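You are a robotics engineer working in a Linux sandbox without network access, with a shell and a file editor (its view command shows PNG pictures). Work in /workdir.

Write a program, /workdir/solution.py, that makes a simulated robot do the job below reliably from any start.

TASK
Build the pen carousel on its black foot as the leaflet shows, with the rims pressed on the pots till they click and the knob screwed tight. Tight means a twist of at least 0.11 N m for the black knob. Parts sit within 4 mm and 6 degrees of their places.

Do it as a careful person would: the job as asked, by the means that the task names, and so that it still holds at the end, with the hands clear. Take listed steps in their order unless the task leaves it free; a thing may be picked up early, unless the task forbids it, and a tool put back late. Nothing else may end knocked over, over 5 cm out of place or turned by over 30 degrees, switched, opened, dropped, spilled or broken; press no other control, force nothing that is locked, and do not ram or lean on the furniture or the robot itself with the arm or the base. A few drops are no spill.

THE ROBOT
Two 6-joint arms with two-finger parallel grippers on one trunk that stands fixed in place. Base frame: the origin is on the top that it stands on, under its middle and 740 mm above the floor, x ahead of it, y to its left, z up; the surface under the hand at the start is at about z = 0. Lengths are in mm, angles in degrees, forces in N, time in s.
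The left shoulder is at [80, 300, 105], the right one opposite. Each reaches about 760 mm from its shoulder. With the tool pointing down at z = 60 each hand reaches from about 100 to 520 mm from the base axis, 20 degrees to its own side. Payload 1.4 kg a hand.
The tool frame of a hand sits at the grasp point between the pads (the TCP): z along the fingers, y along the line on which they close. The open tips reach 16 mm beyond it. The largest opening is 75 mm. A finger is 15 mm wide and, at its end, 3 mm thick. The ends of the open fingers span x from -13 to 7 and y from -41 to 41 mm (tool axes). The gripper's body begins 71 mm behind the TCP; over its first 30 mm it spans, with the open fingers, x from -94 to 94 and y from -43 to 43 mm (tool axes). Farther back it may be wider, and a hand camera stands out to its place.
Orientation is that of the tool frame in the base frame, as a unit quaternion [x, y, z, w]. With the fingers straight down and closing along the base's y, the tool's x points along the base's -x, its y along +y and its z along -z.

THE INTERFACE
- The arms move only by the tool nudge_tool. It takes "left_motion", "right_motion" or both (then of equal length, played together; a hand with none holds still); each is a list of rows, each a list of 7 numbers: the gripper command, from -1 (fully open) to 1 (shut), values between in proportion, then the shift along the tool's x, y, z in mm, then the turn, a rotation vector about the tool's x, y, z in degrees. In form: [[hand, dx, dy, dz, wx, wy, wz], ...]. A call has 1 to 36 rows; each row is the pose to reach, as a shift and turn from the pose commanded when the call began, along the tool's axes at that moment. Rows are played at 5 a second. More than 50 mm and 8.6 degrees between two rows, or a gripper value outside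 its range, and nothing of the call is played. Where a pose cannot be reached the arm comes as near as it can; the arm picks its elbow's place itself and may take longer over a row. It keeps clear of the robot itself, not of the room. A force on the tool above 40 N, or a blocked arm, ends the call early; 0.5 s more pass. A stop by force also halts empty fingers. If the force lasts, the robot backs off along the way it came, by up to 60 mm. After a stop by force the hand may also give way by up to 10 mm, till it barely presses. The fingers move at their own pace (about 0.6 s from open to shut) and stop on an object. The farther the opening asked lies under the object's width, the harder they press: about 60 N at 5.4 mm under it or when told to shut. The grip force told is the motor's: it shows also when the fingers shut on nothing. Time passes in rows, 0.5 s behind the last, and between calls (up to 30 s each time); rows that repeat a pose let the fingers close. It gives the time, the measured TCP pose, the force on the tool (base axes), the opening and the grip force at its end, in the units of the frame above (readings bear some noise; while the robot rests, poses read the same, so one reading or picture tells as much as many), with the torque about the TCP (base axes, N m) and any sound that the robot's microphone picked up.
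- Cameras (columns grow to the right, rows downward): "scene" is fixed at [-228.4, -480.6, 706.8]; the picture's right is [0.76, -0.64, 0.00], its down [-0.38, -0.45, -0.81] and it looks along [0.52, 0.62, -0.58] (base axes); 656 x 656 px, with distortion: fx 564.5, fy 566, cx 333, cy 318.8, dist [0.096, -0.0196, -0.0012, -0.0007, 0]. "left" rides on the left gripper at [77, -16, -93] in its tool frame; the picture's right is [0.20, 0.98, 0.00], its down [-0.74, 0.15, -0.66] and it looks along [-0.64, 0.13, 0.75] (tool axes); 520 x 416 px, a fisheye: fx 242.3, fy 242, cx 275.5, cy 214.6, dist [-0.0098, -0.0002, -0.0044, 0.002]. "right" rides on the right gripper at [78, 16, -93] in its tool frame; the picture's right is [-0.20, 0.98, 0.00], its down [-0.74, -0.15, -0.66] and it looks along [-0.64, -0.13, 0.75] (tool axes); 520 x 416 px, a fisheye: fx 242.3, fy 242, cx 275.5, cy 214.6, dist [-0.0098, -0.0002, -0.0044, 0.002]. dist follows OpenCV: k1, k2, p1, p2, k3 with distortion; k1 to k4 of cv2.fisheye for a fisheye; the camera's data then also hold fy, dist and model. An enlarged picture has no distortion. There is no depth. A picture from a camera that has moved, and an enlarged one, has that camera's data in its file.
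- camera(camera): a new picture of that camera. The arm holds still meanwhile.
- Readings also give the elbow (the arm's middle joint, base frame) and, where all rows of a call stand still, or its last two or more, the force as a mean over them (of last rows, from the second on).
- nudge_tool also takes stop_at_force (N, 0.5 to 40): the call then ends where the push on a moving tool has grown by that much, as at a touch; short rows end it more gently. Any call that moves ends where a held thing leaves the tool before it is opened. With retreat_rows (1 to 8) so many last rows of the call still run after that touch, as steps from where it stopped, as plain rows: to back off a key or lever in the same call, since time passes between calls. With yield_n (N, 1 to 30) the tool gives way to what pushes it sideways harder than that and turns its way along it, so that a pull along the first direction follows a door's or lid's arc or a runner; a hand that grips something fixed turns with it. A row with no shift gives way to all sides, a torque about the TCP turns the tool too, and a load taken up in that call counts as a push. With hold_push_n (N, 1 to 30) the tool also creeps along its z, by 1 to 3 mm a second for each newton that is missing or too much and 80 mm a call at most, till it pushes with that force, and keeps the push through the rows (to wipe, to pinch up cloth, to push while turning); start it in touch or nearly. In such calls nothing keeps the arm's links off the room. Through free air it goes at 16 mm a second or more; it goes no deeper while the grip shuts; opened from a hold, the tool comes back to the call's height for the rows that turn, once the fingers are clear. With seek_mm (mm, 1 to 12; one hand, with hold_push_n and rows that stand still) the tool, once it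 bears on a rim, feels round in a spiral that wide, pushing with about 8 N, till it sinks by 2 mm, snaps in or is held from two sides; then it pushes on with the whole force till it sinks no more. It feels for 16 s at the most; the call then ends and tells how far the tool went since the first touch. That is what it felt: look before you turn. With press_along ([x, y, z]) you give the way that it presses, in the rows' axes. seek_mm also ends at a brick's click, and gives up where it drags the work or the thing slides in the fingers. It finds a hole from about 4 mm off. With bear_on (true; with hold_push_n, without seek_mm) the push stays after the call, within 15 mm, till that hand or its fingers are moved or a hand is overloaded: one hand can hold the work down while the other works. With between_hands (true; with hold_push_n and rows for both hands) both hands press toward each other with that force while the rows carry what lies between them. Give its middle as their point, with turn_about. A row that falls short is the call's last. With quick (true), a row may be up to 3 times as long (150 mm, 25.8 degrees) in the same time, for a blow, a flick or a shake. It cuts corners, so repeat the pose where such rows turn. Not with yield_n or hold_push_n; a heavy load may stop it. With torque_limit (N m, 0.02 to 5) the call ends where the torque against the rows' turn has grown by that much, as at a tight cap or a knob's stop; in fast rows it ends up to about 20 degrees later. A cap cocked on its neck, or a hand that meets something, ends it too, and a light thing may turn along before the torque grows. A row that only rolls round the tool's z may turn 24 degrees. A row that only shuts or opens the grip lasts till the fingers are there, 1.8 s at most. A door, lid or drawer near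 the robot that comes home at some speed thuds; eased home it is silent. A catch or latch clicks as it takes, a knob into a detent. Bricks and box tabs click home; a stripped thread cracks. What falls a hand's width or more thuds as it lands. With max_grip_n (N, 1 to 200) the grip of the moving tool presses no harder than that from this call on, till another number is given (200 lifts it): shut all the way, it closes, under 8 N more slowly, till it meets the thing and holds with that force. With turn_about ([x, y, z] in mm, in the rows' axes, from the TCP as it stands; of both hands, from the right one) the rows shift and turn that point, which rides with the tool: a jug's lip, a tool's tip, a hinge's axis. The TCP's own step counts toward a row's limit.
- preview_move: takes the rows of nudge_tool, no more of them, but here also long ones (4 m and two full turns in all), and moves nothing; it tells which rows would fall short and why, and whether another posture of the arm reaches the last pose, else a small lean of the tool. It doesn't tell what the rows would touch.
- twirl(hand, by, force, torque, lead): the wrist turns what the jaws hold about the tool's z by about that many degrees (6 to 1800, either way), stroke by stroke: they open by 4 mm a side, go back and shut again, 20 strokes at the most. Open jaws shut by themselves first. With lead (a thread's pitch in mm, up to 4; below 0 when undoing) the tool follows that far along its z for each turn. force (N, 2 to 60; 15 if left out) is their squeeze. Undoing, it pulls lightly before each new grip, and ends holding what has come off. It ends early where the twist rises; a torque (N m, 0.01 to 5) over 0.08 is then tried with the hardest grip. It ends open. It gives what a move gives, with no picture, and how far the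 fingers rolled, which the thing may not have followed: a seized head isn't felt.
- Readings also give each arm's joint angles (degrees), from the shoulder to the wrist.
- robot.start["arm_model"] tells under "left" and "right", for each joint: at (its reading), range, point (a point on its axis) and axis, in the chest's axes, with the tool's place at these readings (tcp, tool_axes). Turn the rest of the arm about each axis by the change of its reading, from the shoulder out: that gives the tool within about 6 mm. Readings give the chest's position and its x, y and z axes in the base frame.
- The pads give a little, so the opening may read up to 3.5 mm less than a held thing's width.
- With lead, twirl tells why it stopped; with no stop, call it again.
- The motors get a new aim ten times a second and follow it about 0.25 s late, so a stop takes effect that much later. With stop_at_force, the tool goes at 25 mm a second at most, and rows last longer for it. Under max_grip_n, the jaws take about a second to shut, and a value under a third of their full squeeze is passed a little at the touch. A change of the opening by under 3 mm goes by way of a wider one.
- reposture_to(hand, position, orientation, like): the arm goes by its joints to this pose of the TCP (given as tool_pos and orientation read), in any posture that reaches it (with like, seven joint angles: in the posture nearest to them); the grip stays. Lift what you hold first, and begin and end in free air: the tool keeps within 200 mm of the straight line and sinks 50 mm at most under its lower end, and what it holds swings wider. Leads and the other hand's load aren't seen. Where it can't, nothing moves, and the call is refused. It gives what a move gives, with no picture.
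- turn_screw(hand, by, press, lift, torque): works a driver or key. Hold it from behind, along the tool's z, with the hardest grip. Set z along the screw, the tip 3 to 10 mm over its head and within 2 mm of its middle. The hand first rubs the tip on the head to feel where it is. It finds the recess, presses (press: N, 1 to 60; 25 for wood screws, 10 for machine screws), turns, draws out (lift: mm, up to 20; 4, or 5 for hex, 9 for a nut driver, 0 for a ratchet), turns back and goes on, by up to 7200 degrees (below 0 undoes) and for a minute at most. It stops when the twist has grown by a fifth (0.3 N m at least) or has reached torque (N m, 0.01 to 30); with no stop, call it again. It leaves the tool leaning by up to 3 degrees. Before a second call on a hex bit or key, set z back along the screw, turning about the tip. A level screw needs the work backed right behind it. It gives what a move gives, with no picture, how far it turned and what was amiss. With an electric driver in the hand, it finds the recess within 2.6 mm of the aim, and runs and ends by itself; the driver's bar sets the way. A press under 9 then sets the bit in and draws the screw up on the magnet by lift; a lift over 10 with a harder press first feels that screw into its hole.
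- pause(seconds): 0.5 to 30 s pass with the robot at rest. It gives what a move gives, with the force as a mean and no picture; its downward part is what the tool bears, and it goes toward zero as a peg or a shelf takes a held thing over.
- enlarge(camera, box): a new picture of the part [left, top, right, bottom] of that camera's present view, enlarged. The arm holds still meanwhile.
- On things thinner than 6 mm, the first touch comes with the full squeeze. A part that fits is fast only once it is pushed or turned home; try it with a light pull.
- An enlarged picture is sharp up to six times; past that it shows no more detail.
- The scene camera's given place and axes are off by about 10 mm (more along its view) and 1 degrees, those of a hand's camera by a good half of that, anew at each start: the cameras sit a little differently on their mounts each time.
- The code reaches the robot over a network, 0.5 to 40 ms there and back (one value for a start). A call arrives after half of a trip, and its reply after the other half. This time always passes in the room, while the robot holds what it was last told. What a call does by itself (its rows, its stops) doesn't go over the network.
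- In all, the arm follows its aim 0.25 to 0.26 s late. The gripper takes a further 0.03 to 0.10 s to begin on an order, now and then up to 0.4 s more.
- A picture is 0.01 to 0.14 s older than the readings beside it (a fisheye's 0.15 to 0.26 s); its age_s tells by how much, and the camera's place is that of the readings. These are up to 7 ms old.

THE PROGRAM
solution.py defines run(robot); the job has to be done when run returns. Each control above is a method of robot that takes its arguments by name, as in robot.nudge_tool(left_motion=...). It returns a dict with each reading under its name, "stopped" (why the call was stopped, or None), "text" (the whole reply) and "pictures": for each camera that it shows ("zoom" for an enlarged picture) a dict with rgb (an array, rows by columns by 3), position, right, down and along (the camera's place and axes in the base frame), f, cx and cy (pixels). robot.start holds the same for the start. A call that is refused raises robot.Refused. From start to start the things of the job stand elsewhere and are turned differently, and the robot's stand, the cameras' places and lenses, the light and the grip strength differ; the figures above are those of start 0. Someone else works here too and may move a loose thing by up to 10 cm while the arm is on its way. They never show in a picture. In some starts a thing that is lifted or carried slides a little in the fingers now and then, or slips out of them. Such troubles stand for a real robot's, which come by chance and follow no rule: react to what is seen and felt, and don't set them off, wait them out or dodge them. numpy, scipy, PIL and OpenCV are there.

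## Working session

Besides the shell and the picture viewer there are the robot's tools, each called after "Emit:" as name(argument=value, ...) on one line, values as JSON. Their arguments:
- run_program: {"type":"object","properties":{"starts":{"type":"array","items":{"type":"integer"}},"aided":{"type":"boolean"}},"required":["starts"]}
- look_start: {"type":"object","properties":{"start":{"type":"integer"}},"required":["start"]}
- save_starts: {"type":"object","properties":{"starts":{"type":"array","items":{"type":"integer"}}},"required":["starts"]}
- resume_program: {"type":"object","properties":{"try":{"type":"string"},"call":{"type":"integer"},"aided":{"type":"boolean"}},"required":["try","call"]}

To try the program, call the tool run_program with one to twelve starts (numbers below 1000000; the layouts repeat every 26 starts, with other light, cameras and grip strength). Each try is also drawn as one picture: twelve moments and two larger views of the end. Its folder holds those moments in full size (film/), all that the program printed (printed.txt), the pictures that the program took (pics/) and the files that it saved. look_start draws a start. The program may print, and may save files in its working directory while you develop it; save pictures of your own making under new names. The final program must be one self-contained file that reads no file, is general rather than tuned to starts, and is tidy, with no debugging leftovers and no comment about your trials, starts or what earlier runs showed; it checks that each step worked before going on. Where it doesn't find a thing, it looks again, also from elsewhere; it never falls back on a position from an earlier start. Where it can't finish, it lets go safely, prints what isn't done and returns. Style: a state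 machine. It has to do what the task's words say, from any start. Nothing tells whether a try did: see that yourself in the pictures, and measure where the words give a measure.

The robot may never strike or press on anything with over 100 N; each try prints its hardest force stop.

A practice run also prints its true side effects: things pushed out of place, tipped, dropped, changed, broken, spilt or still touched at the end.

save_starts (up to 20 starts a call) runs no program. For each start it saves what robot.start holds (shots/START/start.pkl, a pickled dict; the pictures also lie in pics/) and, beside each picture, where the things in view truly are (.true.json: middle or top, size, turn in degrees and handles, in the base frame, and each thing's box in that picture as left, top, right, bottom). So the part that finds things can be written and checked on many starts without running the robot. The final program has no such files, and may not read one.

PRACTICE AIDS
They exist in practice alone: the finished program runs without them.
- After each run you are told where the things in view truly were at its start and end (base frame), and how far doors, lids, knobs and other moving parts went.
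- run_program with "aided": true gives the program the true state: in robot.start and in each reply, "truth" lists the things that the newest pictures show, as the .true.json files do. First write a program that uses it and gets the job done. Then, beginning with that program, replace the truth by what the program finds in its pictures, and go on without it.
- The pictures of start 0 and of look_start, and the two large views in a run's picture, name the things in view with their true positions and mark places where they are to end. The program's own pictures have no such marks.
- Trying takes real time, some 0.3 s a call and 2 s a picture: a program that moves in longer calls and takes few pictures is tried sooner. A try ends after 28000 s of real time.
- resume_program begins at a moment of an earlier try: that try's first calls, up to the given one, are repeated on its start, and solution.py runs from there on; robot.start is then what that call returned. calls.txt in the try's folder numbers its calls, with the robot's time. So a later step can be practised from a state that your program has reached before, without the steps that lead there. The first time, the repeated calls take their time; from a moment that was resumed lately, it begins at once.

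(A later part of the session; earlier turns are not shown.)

```bash
cd /workdir && cat src/70_planner.py
```

```text
# ---------------------------------------------------------------------------------------------
# Finding a free way
# ---------------------------------------------------------------------------------------------

HOVER = 14.0
AWKWARD = 3.0
SKEW = 15.0
TOPPLE = 1.5
HOME = np.array([0.0, 175, 245, 0, 35, 0])


def pose_stance(arm, pose):
    """A hand's pose as a stance: the pads' bearing, distance and height from the arm, swivel, tilt and roll."""
    pad = transform(pose, PAD)
    azimuth, tilt, roll = Rotation.from_matrix(pose[:3, :3] @ rot_x(180)).as_euler("ZYX", degrees=True)
    bearing = heading(pad - arm.base)
    return np.array([bearing, norm((pad - arm.base)[:2]), pad[2], wrap(azimuth - bearing - 180), tilt, roll])


def stance_pose(arm, stance):
    bearing, distance, height, swivel, tilt, roll = stance
    rotation = hand_rotation(bearing + 180 + swivel, tilt, roll)
    return make_pose(arm.base * [1, 1, 0] + rot_z(bearing) @ [distance, 0, height] - rotation @ PAD, rotation)


def stance_gap(a, b):
    """About how far the hand's farthest corner travels between stances."""
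    change = abs(a - b)
    around = change[..., 0] * RAD * np.maximum((a[..., 1] + b[..., 1]) / 2, 150)
    return np.hypot(around, norm(change[..., 1:3], axis=-1)) + 1.5 * norm(change[..., 3:], axis=-1)


def stance_line(arm, a, b, step=10):
    return [stance_pose(arm, stance) for stance in np.linspace(a, b, int(stance_gap(a, b) / step) + 2)[1:]]


def stances_above(stance, rises):
    """Stances over a stance: straight up, leaning back, nearer or farther, and with the wrist eased."""
    swivel, tilt = -stance[3] / 2, (25 - stance[4]) / 2
    changes = [(0, 0, 0), (0, 0, 15), (-50, 0, 0), (-50, 0, 15),
               (50, 0, tilt), (0, swivel, 0), (0, 0, 2 * tilt), (0, swivel, tilt)]
    return [stance + [0, out, rise, turn, tip, 0] for rise in rises for out, turn, tip in changes]


def pick_pose(kind, pose, azimuth, tilt, height=0.0):
    """The hand's pose at a height over its grip on a part, which it takes by the nearer end.

    A part far out, or close to an arm's plate, is come at on a slant and taken with the edge of the pads.
    """
    back = rot_z(azimuth)[:, 0]
    end = np.clip(-5 * pose[:3, 2] @ hand_rotation(azimuth, tilt)[:, 2], -1, 1)
    pad = transform(pose, kind.middle + end * (kind.grip_height * UP - kind.middle))
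    pad[2] = max(pad[2], 11)
    way = UP + 0.3 * back * (int(tilt > 42) - int(tilt < 0))
    edge = min(max(tilt - 50, 0), 3) * (1.3 * UP + 0.8 * back) + [4 * (plate_gaps(pad) < 15), 0, 0]
    return hand_pose(pad + edge + height * way, azimuth, tilt)


class Planner:
    """Keeps one arm, and what it carries, clear of everything else; `alone` has the other arm at its home."""

    CLUTTER, NARROW = 22, 5

    def __init__(self, world, arm, opening, layout, ignore=(), load=None, alone=False):
        self.arm, self.opening = arm, opening
        self.hand = hand_balls(opening, arm.side)
        self.body = slice(2 * len(FINGER_BALLS), len(self.hand))
        if load:
            skin = transform(inverse(arm.pose) @ load.pose, load.kind.skin)
            self.hand = np.vstack([self.hand, np.c_[skin, np.full(len(skin), 1 + load.kind.radius / 25)]])
        self.columns = np.array([(0, 0, 28, 2000), (0, 0, 52, 80)] + [(*a.base[:2], 48, 130) for a in world.arms]
                                + [column for thing, pose in layout.items() if thing not in ignore
                                   for column in thing.kind.columns(pose)])
        other = world.other(arm)
        self.other = other.bulk(other.home if alone else other.pose)
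        self.fence, self.sides = world.fence, world.sides

    def _gaps(self, balls, columns):
        beside = norm(balls[:, None, :2] - columns[:, :2], axis=2) - columns[:, 2]
        above = balls[:, 2:3] - columns[:, 3]
        to_columns = np.hypot(np.maximum(beside, 0), np.maximum(above, 0)).min(1)
        return np.minimum(to_columns, ball_gaps(balls[:, :3], self.other)) - balls[:, 3]

    def hides(self, points, eye):
        """Which points the parts and the robot's fixed bodies hide from the eye."""
        ray, start = eye - points, points[:, None, :2] - self.columns[:, :2]
        nearest = -(start * ray[:, None, :2]).sum(2) / ((ray[:, :2] ** 2).sum(1, keepdims=True) + 1e-9)
        share = np.clip(nearest, 0, (self.columns[:, 3] - points[:, 2:]) / ray[:, 2:])
        return ((norm(start + share[..., None] * ray[:, None, :2], axis=2) < self.columns[:, 2]) & (share >= 0)).any(1)

    def check(self, pose, margin=2.0):
        """The smallest gap round the arm at a pose (below 0 if it can't be there), and how awkward the pose is."""
        joints = self.arm.solve(pose, margin)
        if joints is None:
            return -99.0, 0.0
        hand, links = np.c_[transform(pose, self.hand[:, :3]), self.hand[:, 3]], self.arm.links(joints)
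        gaps = self._gaps(hand, self.columns)
        gaps[self.body] -= 2
        floor = floor_gap(pose, self.arm.side)
        _, y, _, radius = np.vstack([hand, links]).T
        wall = (np.minimum(y - self.sides[0], self.sides[1] - y) - radius).min()
        gap = min(gaps.min(), self._gaps(links[4:], self.columns).min() - 5, 2 * floor, wall,
                  (links[:, 2] - links[:, 3]).min() - self.CLUTTER, own_gap(joints, self.arm.side, self.opening))
        outside = ((hand[:, :2] @ self.fence[:, :2].T + self.fence[:, 2]).max(1) + hand[:, 3]).max()
        cramp = np.minimum(joints - JOINT_LOW, JOINT_HIGH - joints).min()
        return gap, float(2 * ramp(floor, self.CLUTTER + 13, self.CLUTTER - 2) + 6 * ramp(outside, 35, 125)
                          + 2 * ramp(cramp, 10, 2) ** 2 + 6 * ramp(joints[2], STRETCHED + 10, JOINT_LOW[2]) ** 2)

    def cost(self, poses):
        """The cost of the worst of these poses."""
        worst = 0.0
        for pose in poses:
            gap, awkward = self.check(pose)
            if gap < 1.5:
                return math.inf
            worst = max(worst, awkward + 5 * float(ramp(gap, 18, 0)) ** 2)
        return worst

    def grip_cost(self, kind, pose, azimuth, tilt):
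        """The cost of coming down to a part on the table. Where the reach ends above it, there must be another way out."""
        down, up, halfway, above = (pick_pose(kind, pose, azimuth, tilt, height) for height in (0, 32, 16, 100))
        cost = self.cost([down, up, halfway])
        if cost == math.inf or self.arm.solve(above) is not None:
            return cost
        stance, least = pose_stance(self.arm, halfway), min(self.NARROW + 3, self.check(halfway)[0] - 1)
        lines = (self._line(stance, node) for node in stances_above(stance, (100,))
                 if self.check(stance_pose(self.arm, node))[0] > 12)
        return cost + 1 if any(self._line_cost(line, least) < math.inf for line in lines) else math.inf

    def _line(self, a, b):
        """Poses from one stance to another: straight if the joints allow that, else by turning each joint evenly."""
        poses = stance_line(self.arm, a, b)
        if all(self.arm.solve(pose, 1) is not None for pose in poses):
            return poses
        start, end = (self.arm.solve(stance_pose(self.arm, stance), -90) for stance in (a, b))
        way = np.linspace(start, end, len(poses) + 1 + int(abs(end - start).max() / 6))[1:]
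        return [self.arm.pose_at(joints) for joints in np.clip(way, JOINT_LOW + 1.5, JOINT_HIGH - 1.5)]

    def _line_cost(self, poses, least):
        cost = 0.0
        for pose in poses[3::4] + [pose for index, pose in enumerate(poses) if index % 4 != 3]:
            gap, awkward = self.check(pose, 1)
            if gap < least:
                return math.inf
            cost += 0.3 * awkward + 4 * float(ramp(gap, 35, 5)) ** 2
        return cost / len(poses)

    def way(self, goal):
        """Legs of poses that lead from where the hand is to a goal, a narrow way only if need be; or None."""
        ends = [pose_stance(self.arm, pose) for pose in (self.arm.pose, goal)]
        gaps = self.check(self.arm.pose, -90)[0], self.check(goal, 1)[0]
        if gaps[1] < 0:
            return None
        nodes = [node for end in ends for node in stances_above(end, (30, 65, 100, 170))]
        nodes += [np.array([bearing, distance, height, 0, tilt, 0])
                  for bearing in np.linspace(ends[0][0], ends[1][0], 3)
                  for distance in (200, 300, 420) for height, tilt in ((150, 25), (230, 35), (300, 50))]
        wide, narrow = (max(min(room, gaps[0] - 1, gaps[1] - 1), -5) for room in (12, self.NARROW))
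        return self._route(ends, nodes, wide) or self._route(ends, nodes, min(narrow, wide - 1))

    def _route(self, ends, nodes, least):
        """The cheapest route over these stances that keeps a gap; a leg is checked only once it is needed."""
        nodes = np.array(ends + [node for node in nodes if self.check(stance_pose(self.arm, node))[0] > least])
        costs = stance_gap(nodes[:, None], nodes) + 25
        checked = set()
        while True:
            _, before = dijkstra(costs, indices=1, return_predecessors=True)
            if before[0] < 0:
                return None
            route = [0]
            while route[-1] != 1:
                route.append(before[route[-1]])
            legs = list(zip(route, route[1:]))
            fresh = [leg for leg in legs if frozenset(leg) not in checked]
            if not fresh:
                return [self._line(nodes[a], nodes[b]) for a, b in legs]
            a, b = fresh[0]
            checked.add(frozenset((a, b)))
            costs[a, b] = costs[b, a] = costs[a, b] * (1 + self._line_cost(self._line(nodes[a], nodes[b]), least))


@dataclass
class Step:
    """Where a part goes: to `seat`, in the axes of the part of an earlier step or (None) of the table.

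    It begins to engage `depth` above its seat.
    """

    kind: Kind
    after: object
    seat: np.ndarray
    depth: float
    thing: Thing | None = None
    done: bool = False

    @property
    def support(self):
        return self.after and self.after.thing

    def target(self, layout):
        return transform(layout[self.support], self.seat) if self.after else self.seat


@dataclass
class Grasp:
    """How a part is moved: the hand's tilt and its azimuth at both ends.

    It is let go `slide` over its seat; the hand can turn the knob by `sweep` to either side.
    A fallen part is turned on the way, as the hand comes to its `new_tilt`.
    """

    cost: float
    thing: Thing = None
    arm: Arm = None
    tilt: float = 0.0
    pick_azimuth: float = 0.0
    place_azimuth: float = 0.0
    slide: float = 0.0
    sweep: float = 0.0
    pick_cost: float = math.inf
    step: Step = None
    new_tilt: float | None = None


class GraspPlanner:
    """Chooses the arm and the hand's angles for moving a part, with the parts laid out as given."""

    TILTS = (-25, -12, 0, 10, 15, 20, 25, 30, 35, 40, 45, 48, 51, 53, 55, 57, 62)
    TUMBLES = [(tilt, tilt - math.copysign(turn, tilt)) for turn in (90, 80) for tilt in (-42, -33, -25, -15, 38, 47, 54)]
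    FLIPS = [(tilt, tilt - 115) for tilt in (53, 50, 45, 40, 33)]
    SHIFTS = [(tilt, tilt) for tilt in (0, 15, -15, 30, -30, 45)]
    SWIVELS = sorted(range(-120, 121, 15), key=abs)

    def __init__(self, world, layout):
        self.world, self.layout = world, layout

    def _azimuths(self, arm, position):
        bearing = 15 * round(heading(position - arm.base) / 15)
        return [(bearing + 180 + swivel, (swivel / 90) ** 2) for swivel in self.SWIVELS]

    def _mistrust(self, thing, arm, tilt, azimuth, end):
        """What a grasp loses for being like earlier ones that failed, at its "pick" or its "place" end."""
        return sum(2 * ramp(abs(wrap(azimuth - getattr(grasp, end + "_azimuth"))) + 2 * abs(tilt - grasp.tilt), 60, 0)
                   for grasp in self.world.failed_grasps if grasp.thing is thing and grasp.arm is arm)

    def picks(self, thing, arm, tilt, limit, ignore=(), azimuths=None, end="pick"):
        """Yields (cost, azimuth) for the ways to pick a part up that cost less than `limit`."""
        kind, pose = thing.kind, self.layout[thing]
        planner = Planner(self.world, arm, kind.opening, self.layout, (thing, *ignore), alone=True)
        for azimuth, cost in self._azimuths(arm, pose[:3, 3]) if azimuths is None else azimuths:
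            cost += self._mistrust(thing, arm, tilt, azimuth, end)
            if cost < limit:
                cost += planner.grip_cost(kind, pose, azimuth, tilt)
                if cost < limit:
                    yield cost, azimuth

    def places(self, thing, step, arm, tilt, limit):
        """Yields (cost, azimuth, slide, sweep). The first parts slide the last way down, as the post meets the palm."""
        kind, position = thing.kind, step.target(self.layout)
        if not step.support:
            ways = self._with(thing, make_pose(position)).picks(thing, arm, tilt, limit, end="place")
            yield from ((cost, azimuth, 0, 0) for cost, azimuth in ways)
            return
        ignore = (thing, *{COLLAR: self.world.all(DISH), RIM: [step.support]}.get(kind, ()))
        planner = Planner(self.world, arm, kind.opening, self.layout, ignore, alone=True)

        def over_seat(azimuth, height):
            return shifted(pick_pose(kind, make_pose(position), azimuth, tilt), height * UP)

        def cost_at(azimuths, heights):
            return planner.cost(over_seat(azimuth, height) for azimuth in azimuths for height in heights)

        for azimuth, cost in self._azimuths(arm, position):
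            if cost >= limit:
                return
            slide = sweep = 0
            if kind in (RING, TURNTABLE):
                slide = next((height for height in range(0, 100, 4)
                              if planner.check(over_seat(azimuth, height))[0] > 4), 100)
            cost += slide / 40 + cost_at([azimuth], np.linspace(step.depth + HOVER + 6, slide + 12 * (slide > 0), 4))
            if kind is KNOB and cost < limit:
                extra, sweep = min((cost_at(azimuth + np.linspace(-half - 3, half + 3, 7), (0, step.depth)) + 240 / half - 4, half)
                                   for half in (60, 50, 40, 25))
                cost += extra
            if cost < limit:
                yield cost + self._mistrust(thing, arm, tilt, azimuth, "place") / 2, azimuth, slide, sweep

    def best(self, thing, step, enough=0.0):
        """The cheapest way to bring a part to a step's seat; the search ends early at one that is cheap enough."""
        best = Grasp(math.inf)
        ideal = 10 if thing.kind is RIM else 28
        tilts = [tilt for tilt in self.TILTS if tilt >= 0 or not step.support]
        for tilt, arm in itertools.product(sorted(tilts, key=lambda tilt: abs(tilt - ideal)), self.world.arms):
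            base = ((tilt - ideal) / 25) ** 2 + norm(step.target(self.layout) - arm.base) / 1500
            picks = sorted(self.picks(thing, arm, tilt, best.cost - base))
            places = list(self.places(thing, step, arm, tilt, best.cost - base - picks[0][0])) if picks else []
            for (pick, start), (place, end, slide, sweep) in itertools.product(picks, places):
                cost = base + pick + place + (thing.kind is TURNTABLE) * abs(wrap(end - start, 120)) / 5
                if cost < best.cost:
                    best = Grasp(cost, thing, arm, tilt, start, end, slide, sweep, pick, step)
            if best.pick_cost < enough:
                break
        return best

    def choose(self, step, things, enough):
        """The grasp for a step. Of like parts, those near the foot go first, as they get harder to reach."""
        grasps = []
        for thing in sorted(things, key=lambda thing: norm(self.layout[thing][:3, 3] - self.world.foot.position)):
            grasps.append(self.best(thing, step, enough))
            if grasps[-1].pick_cost < AWKWARD:
                return grasps[-1]
            grasps[-1].thing = thing
        return min(grasps, key=lambda grasp: grasp.cost, default=Grasp(math.inf))

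    def free_spots(self, thing):
        """Spots on the table with room for a part, the roomiest and handiest first."""
        foot = self.world.foot.position
        spots = np.array([foot * [1, 1, 0] + (x, y, 0) for x in range(-300, 301, 25) for y in range(-300, 301, 25)])
        columns = np.array([(0, 0, 60, 0), (*foot[:2], TURNTABLE.radius + 10, 0)]
                           + [(*arm.base[:2], 110, 0) for arm in self.world.arms]
                           + [(*lost.last_seen[:2, 3], 70, 0) for lost in self.world.things
                              if not lost.known and lost.last_seen is not None]
                           + [column for other, pose in self.layout.items() if other is not thing
                              for column in other.kind.columns(pose)])
        room = (cdist(spots[:, :2], columns[:, :2]) - columns[:, 2]).min(1) - thing.kind.radius
        inside = -(spots[:, :2] @ self.world.ground[:, :2].T + self.world.ground[:, 2]).max(1) - thing.kind.radius
        arm = min(self.world.arms, key=lambda arm: norm(arm.base - foot))
        costs = abs(norm((spots - arm.base)[:, :2], axis=1) - 350) / 100 - np.minimum(room, 60) / 20 - np.minimum(inside, 30) / 15
        chosen = []
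        for index in np.argsort(costs):
            if room[index] > 18 and inside[index] > 0 and all(norm(spots[index] - spot) > 40 for spot in chosen):
                chosen.append(spots[index])
        return chosen[:16]

    def set_aside(self, thing, worth):
        """The best way to move a part to a free spot, with `worth(pose)` as the further cost of having it there."""
        best, least = None, math.inf
        for spot in self.free_spots(thing):
            later = worth(make_pose(spot))
            if later < least:
                grasp = self.best(thing, Step(thing.kind, None, spot, 0), enough=1)
                if later + grasp.cost < least:
                    best, least = grasp, later + grasp.cost
                    if least - grasp.pick_cost < 2:
                        break
        return best

    def _with(self, thing, pose):
        return GraspPlanner(self.world, {**self.layout, thing: pose})

    def _tumble_picks(self, thing, shifts=()):
        """The cheapest grasp on a fallen part for each arm and each pair of tilts, so that it turns the right way."""
        pose, grasps = self.layout[thing], []
        turns = self.FLIPS if thing.kind.flat and not lies(pose) else self.TUMBLES
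        for arm, (tilt, new_tilt) in itertools.product(self.world.arms, [*turns, *shifts]):
            ends = (0, 180) if thing.kind in TUBES or tilt == new_tilt else (0,) if tilt > 0 else (180,)
            along = [(heading(pose[:3, 2]) + end + skew, abs(skew) / 10) for end in ends for skew in (0, -SKEW, SKEW)]
            for cost, azimuth in sorted(self.picks(thing, arm, tilt, math.inf, (), along if lies(pose) else None))[:1]:
                cost += max(90 - abs(new_tilt - tilt), 0) / 10
                grasps.append(Grasp(cost, thing, arm, tilt, azimuth, new_tilt=new_tilt))
        return sorted(grasps, key=lambda grasp: grasp.cost)

    def tumble(self, thing):
        """The best way to turn a fallen part nearer to upright, or to lay it where that can be done.

        A flat part won't stand on its edge, so it is turned well past that, let go as low as the hand gets,
        and topples toward the hand.
        """
        kind, best, spots = thing.kind, Grasp(math.inf), self.free_spots(thing)
        for grasp in self._tumble_picks(thing, self.SHIFTS):
            if best.cost < math.inf and (grasp.cost > best.cost or grasp.tilt == grasp.new_tilt):
                continue
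            held = hand_rotation(grasp.pick_azimuth, grasp.tilt).T @ self.layout[thing][:3, :3]
            planner = Planner(self.world, grasp.arm, kind.opening, self.layout, (thing,), alone=True)
            flips, places = (grasp.tilt, grasp.new_tilt) in self.FLIPS, []
            lift = Planner.CLUTTER + 3 - floor_gap(pick_pose(kind, make_pose(), 0, grasp.new_tilt), grasp.arm.side)
            for rank, spot in enumerate(spots):
                for azimuth, cost in self._azimuths(grasp.arm, spot):
                    pose = kind.at_rest(spot, hand_rotation(azimuth, grasp.new_tilt) @ held)
                    ahead = flips * rot_z(azimuth) @ [TOPPLE * kind.radius, 0, lift]
                    cost += rank / 8 + ahead[2] / 10 + planner.grip_cost(kind, shifted(pose, ahead), azimuth, grasp.new_tilt)
                    places.append((grasp.cost + cost, azimuth, spot + ahead - flips * kind.radius / 2 * UP, pose))
            for cost, azimuth, spot, pose in sorted(places, key=lambda place: place[0])[:40]:
                if cost < best.cost and lean(pose) > 45:
                    further = self._with(thing, pose)._tumble_picks(thing)
                    cost += further[0].cost + 5 if further else math.inf
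                if cost < best.cost:
                    best = replace(grasp, cost=cost, place_azimuth=azimuth, step=Step(kind, None, spot, 0))
        return best

    def make_room(self, things):
        """A way to set aside the nearest neighbour of parts that no hand can get at, or None."""
        def gap(place):
            return min(norm((place - thing.middle)[:2]) for thing in things)

        neighbours = [other for other in self.world.standing() if other not in things and other.kind is not TURNTABLE]
        for other in sorted(neighbours, key=lambda other: gap(other.position) - other.kind.height):
            if gap(other.position) < 150:
                grasp = self.set_aside(other, lambda pose: 0 if gap(pose[:3, 3]) > 160 else math.inf)
                if grasp:
                    return grasp
        return None

    def can_pick(self, thing, ignore=()):
        return any(next(self.picks(thing, arm, tilt, math.inf, ignore), None)
                   for tilt, arm in itertools.product(self.TILTS, self.world.arms))


def forecast(world, steps):
    """Plays the open steps through in thought. Yields each with its grasp and the layout at its turn."""
    layout = world.layout()
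    loose = world.standing()
    for step in steps:
        things = [thing for thing in loose if thing.kind is step.kind]
        if step.done or not things or step.support is None:
            continue
        grasp = GraspPlanner(world, layout).choose(step, things, enough=1)
        step.thing = grasp.thing
        yield step, grasp, layout
        loose.remove(step.thing)
        layout = {**layout, step.thing: make_pose(step.target(layout), layout[step.thing][:3, :3])}


def next_grasp(world, steps, may_clear):
    """The next move: the leaflet's next step, or first setting aside a part that would be hard to get at."""
    now = GraspPlanner(world, world.layout())
    current = next(step for step in steps if not step.done)
    for thing, pose in now.layout.items():
        grasp = now.tumble(thing) if lean(pose) > 45 else Grasp(math.inf)
        if grasp.cost < math.inf:
            return grasp
    for step, grasp, layout in forecast(world, steps) if may_clear else ():
        thing = step.thing
        reach = norm((thing.position - world.foot.position)[:2]) - thing.kind.radius
        crowds = current.kind is TURNTABLE and step is not current and thing.kind.height > 20 and reach < TURNTABLE.radius + 7
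        trace("forecast", thing.kind.name, round(grasp.pick_cost, 1), crowds) if crowds or grasp.pick_cost > 1 else 0
        if not crowds and grasp.pick_cost < AWKWARD:
            continue
        if now.can_pick(thing):
            movers = [thing]
        else:
            movers = [other for other in world.standing() if other.kind not in (TURNTABLE, current.kind)
                      and other is not thing and norm(other.position - thing.position) < 220 and now.can_pick(thing, [other])]
        for mover in movers:
            def worth(pose):
                cost = GraspPlanner(world, {**layout, mover: pose}).best(thing, step, enough=0.5).pick_cost
                return cost if cost < AWKWARD else math.inf if mover is thing else 3

            aside = now.set_aside(mover, worth)
            if aside and (crowds or aside.pick_cost < grasp.pick_cost + 0.2 or aside.cost < grasp.cost - AWKWARD):
                return aside
    grasp = now.choose(current, [thing for thing in world.standing() if thing.kind is current.kind], enough=0)
    wanted = [thing for thing in now.layout if thing.kind is current.kind and not thing.built_in]
    return now.make_room(wanted) or grasp if grasp.cost == math.inf else grasp
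```

```bash
cd /workdir && ls runs | tail -30; cat runs/042*/printed.txt | cut -c1-220; cat dev/trace.py
```

```text
026_start62
027_start15
028_start62
029_start62
030_start62
032_start62
033_start62
034_start62
035_start62
036_start62
038_start20
038_start21
038_start22
038_start23
038_start24
038_start25
038_start41
038_start62
038_start88
039_start88
040_start21
040_start26
040_start27
040_start29
040_start30
040_start32
040_start36
040_start41
041_start62
042_start62
X (46, 0.39, [-1.1, 1.6, 1.5]) T [0.13 0.14 0.53] F [ 1.2 -0.6  5.2] knob 154.0 [508.0, 297.0, 172.0] foot -138.0 
X (48, 0.3, [-0.6, 2.1, 1.6]) T [0.01 0.08 0.43] F [-0.3 -0.4  3.2] knob 153.0 [508.0, 297.0, 172.0] foot -139.0 
real 164 cpu 1 calls 699 t 1148.6

import pickle,time,os,sys
np.set_printoptions(precision=2,suppress=True,linewidth=220)
TR=dict(n=0,pics={},recs=[],truth={},quiet=False,t=0)
def trace(what,*a):
    if what=='track':
        w,view,thing,frame,seen,m,found=a
        if seen>0:
            print(f"      [{getattr(view,'n',0)}] {view.camera.name}{'' if view.lens.dist is not None else '+'} {thing.kind.name} seen {seen:.2f}",'none' if m is None else f"sup {m.support:.2f} col {m.colour:.2f} sur {m.surprise:.1f} tw {np.round(m.twist,1)}",'' if found else 'MISS')
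            try:
                hid=w.screen(view.camera,thing);cp=view.camera.frame().pose;out=[]
                for P in([frame.pose]+([frame.pose@twist_pose(m.twist)] if m else [])):
                    o=thing.kind.outline(inverse(P)[:3,3],max(4*norm(P[:3,3])/view.lens.focal[0],.5));o=o.only(~hid(transform(cp@P,o.points))&view.lens.shows(transform(P,o.points)));out.append(view.lens.project(transform(P,o.points)).astype(np.float32))
                TR['recs'].append(dict(n=getattr(view,'n',0),cam=view.camera.name,kind=thing.kind.name,px=out,found=found,pose=P,prior=frame.pose,spread=w.belief.spread(frame),campose=cp,cast=view.camera.cast,outline=(o.points.astype(np.float32),o.tangents.astype(np.float32),o.outward.astype(np.float32),o.curve),held=isinstance(thing.carrier,Arm),sup=m and m.support))
            except Exception as e:print('trace err',e)
    elif what=='fingers':print('   fingers',a[0].name,a[1] and (round(a[1].support,2),a[1].twist))
    elif what=='reply':
        arm,r=a;TR['t']=r.get('t',0)
        ex=[l for l in r['text'].split('\n') if not l.startswith(('left_','right_','chest','t:')) and 'joints allow' not in l]
        if ex or r['stopped']:print('   !! call',TR['n'],r['stopped'],ex)
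    elif what=='truth':vs_truth(*a)
    elif what=='STATE':
        print(f"#{TR['n']} t={TR['t']:.0f} STATE",a[0]);b=a[1]
        if a[0] in('PLAN','TIGHTEN','PRESS','RECOVER'):
            w=b.world;ti=lambda t:t and w.things.index(t);g=b.grasp
            save_world(w,dict(state=a[0],b={k:v for k,v in vars(b).items() if isinstance(v,(int,float,bool,np.ndarray,np.bool_))},steps=[(ti(x.thing),x.done) for x in b.steps],wit=[(t.seen_closely,t.seen_from) for t in w.things],last=[t.last_seen for t in w.things],
              grasp=g and g.arm and {**vars(g),'thing':ti(g.thing),'arm':w.arms.index(g.arm),'step':([i for i,x in enumerate(b.steps) if x is g.step] or [g.step.seat])[0]}))
    elif what=='settle':print('     settle',a[0],a[1],a[2])
    else:print(f"  #{TR['n']} t={TR['t']:.0f}",what,*a)
class Spy:
    def __init__(s,r):
        s.r=r;s.start=r.start;s.Refused=r.Refused;s.log=[('start',{},s.slim(r.start))];s.note(r.start)
    def slim(s,r):return {**r,'pictures':{k:{a:b for a,b in v.items() if a!='rgb'} for k,v in r.get('pictures',{}).items()}}
    def note(s,r):
        if r.get('truth') and r.get('pictures'):TR['truth']=r['truth']
    def __getattr__(s,k):
        f=getattr(s.r,k)
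        def g(**kw):
            TR['n']+=1
            try:r=f(**kw)
            except s.Refused as e:print('   !! refused',k,e);s.log.append((k,kw,str(e)));raise
            for v in r.get('pictures',{}).values():TR['pics'][TR['n']]=cv2.imencode('.jpg',v['rgb'][...,::-1],[cv2.IMWRITE_JPEG_QUALITY,97,cv2.IMWRITE_JPEG_SAMPLING_FACTOR,cv2.IMWRITE_JPEG_SAMPLING_FACTOR_444])[1]
            s.log.append((k,kw,s.slim(r)));s.note(r);return r
        return g
_vi=View.__init__
def _vi2(self,*a):_vi(self,*a);self.n=TR['n']
View.__init__=_vi2
TNAME={'blue bearing ring':'blue ring','wooden turntable':'turntable','long silver sleeve':'sleeve','red clip dish':'dish','brass collar':'collar','small pen pot':'pot','black knob':'knob','black pot rim':'rim','carousel foot':'foot'}
def vs_truth(w,things=None):
    for t in things or w.known():
        c=transform(t.pose,UP*t.kind.height/2);T=[x for x in TR['truth'] if TNAME.get(x['name'])==t.kind.name]
        if T:
            x=min(T,key=lambda x:norm(x['centre']-c));print('      truth',t.kind.name,*map(int,x['centre']),'tilt',x['tilt'],'yaw',int(x['yaw']),'z',*map(int,x['foot_top_z']),'err',*np.round(c-x['centre'],1),'lean',round(lean(t.pose),1),{k:v for k,v in x.items() if k not in('name','centre','size','yaw','tilt','foot_top_z','box')} or '')
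def save_world(w,extra=None):
    idx=lambda c:None if c is None else ('a',w.arms.index(c)) if c in w.arms else ('t',w.things.index(c))
    cams=[w.scene]+[a.camera for a in w.arms]
    pickle.dump(dict(mean=w.belief.mean,cov=w.belief.cov,posts=w.posts,sides=w.sides,extra=extra,
        arms=[{k:v for k,v in vars(a).items() if isinstance(v,(np.ndarray,float,int,bool))} for a in w.arms],
        cams=[(c.mount,c.cast) for c in cams],things=[(t.offset,idx(t.carrier),t.built_in) for t in w.things]),open(f"ck{TR['n']}.pkl",'wb'))
def load_world(robot,path,w=None):
    D=pickle.load(open(path,'rb'));TR['n']=int(path.split('ck')[-1][:-4]);w=w or World(robot);w.belief.mean,w.belief.cov,w.posts=D['mean'],D['cov'],D['posts'];w.sides=D.get('sides',np.array([-425.,520]))
    for a,d in zip(w.arms,D['arms']):vars(a).update(d)
    for c,d in zip([w.scene]+[a.camera for a in w.arms],D['cams']):c.mount,c.cast=d
    for t,(o,c,b) in zip(w.things,D['things']):t.offset,t.built_in=o,b;t.carrier=c and (w.arms if c[0]=='a' else w.things)[c[1]]
    w.draw_fence();return w,D['extra']
def resume(robot,path):
    n0=TR['n'];b=Builder(robot);n0=TR['n']-n0;w,e=load_world(robot,'/workdir/runs/'+path,b.world);TR['n']+=n0
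    for x,(t,d) in zip(b.steps,e['steps']):x.thing,x.done=(None if t is None else w.things[t]),d
    for t,wi,l in zip(w.things,e['wit'],e['last']):t.seen_closely,t.seen_from=wi if isinstance(wi,tuple) else (t.known,[UP,-UP]);t.last_seen=make_pose(l) if l is not None and l.ndim==1 else l
    g=e['grasp'];b.surveyed=True;vars(b).update(e.get('b',{}))
    if g:
        th=w.things[g['thing']];b.grasp=g=Grasp(**{**g,'thing':th,'arm':w.arms[g['arm']],'step':b.steps[g['step']] if isinstance(g['step'],int) else Step(th.kind,None,g['step'],0)});b.arm,b.thing,b.step=g.arm,g.thing,g.step
    return b,State[e['state']]
if 'run' in globals():
    _run=run
    def run(robot):
        spy=Spy(robot);t0=time.time();real=sys.stdout;sys.stdout=open('trace.txt','w',buffering=1)
        try:_run(spy)
        except Exception:
            import traceback;traceback.print_exc(file=sys.stdout)
        finally:
            pickle.dump(dict(log=spy.log,recs=TR['recs'],pics=TR['pics']),open('log.pkl','wb'));print('real',round(time.time()-t0),'cpu',round(time.process_time()),'calls',TR['n'],'t',TR['t'])
            sys.stdout.close();sys.stdout=real;print(''.join(open('trace.txt').readlines()[-3:])[-400:])
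```

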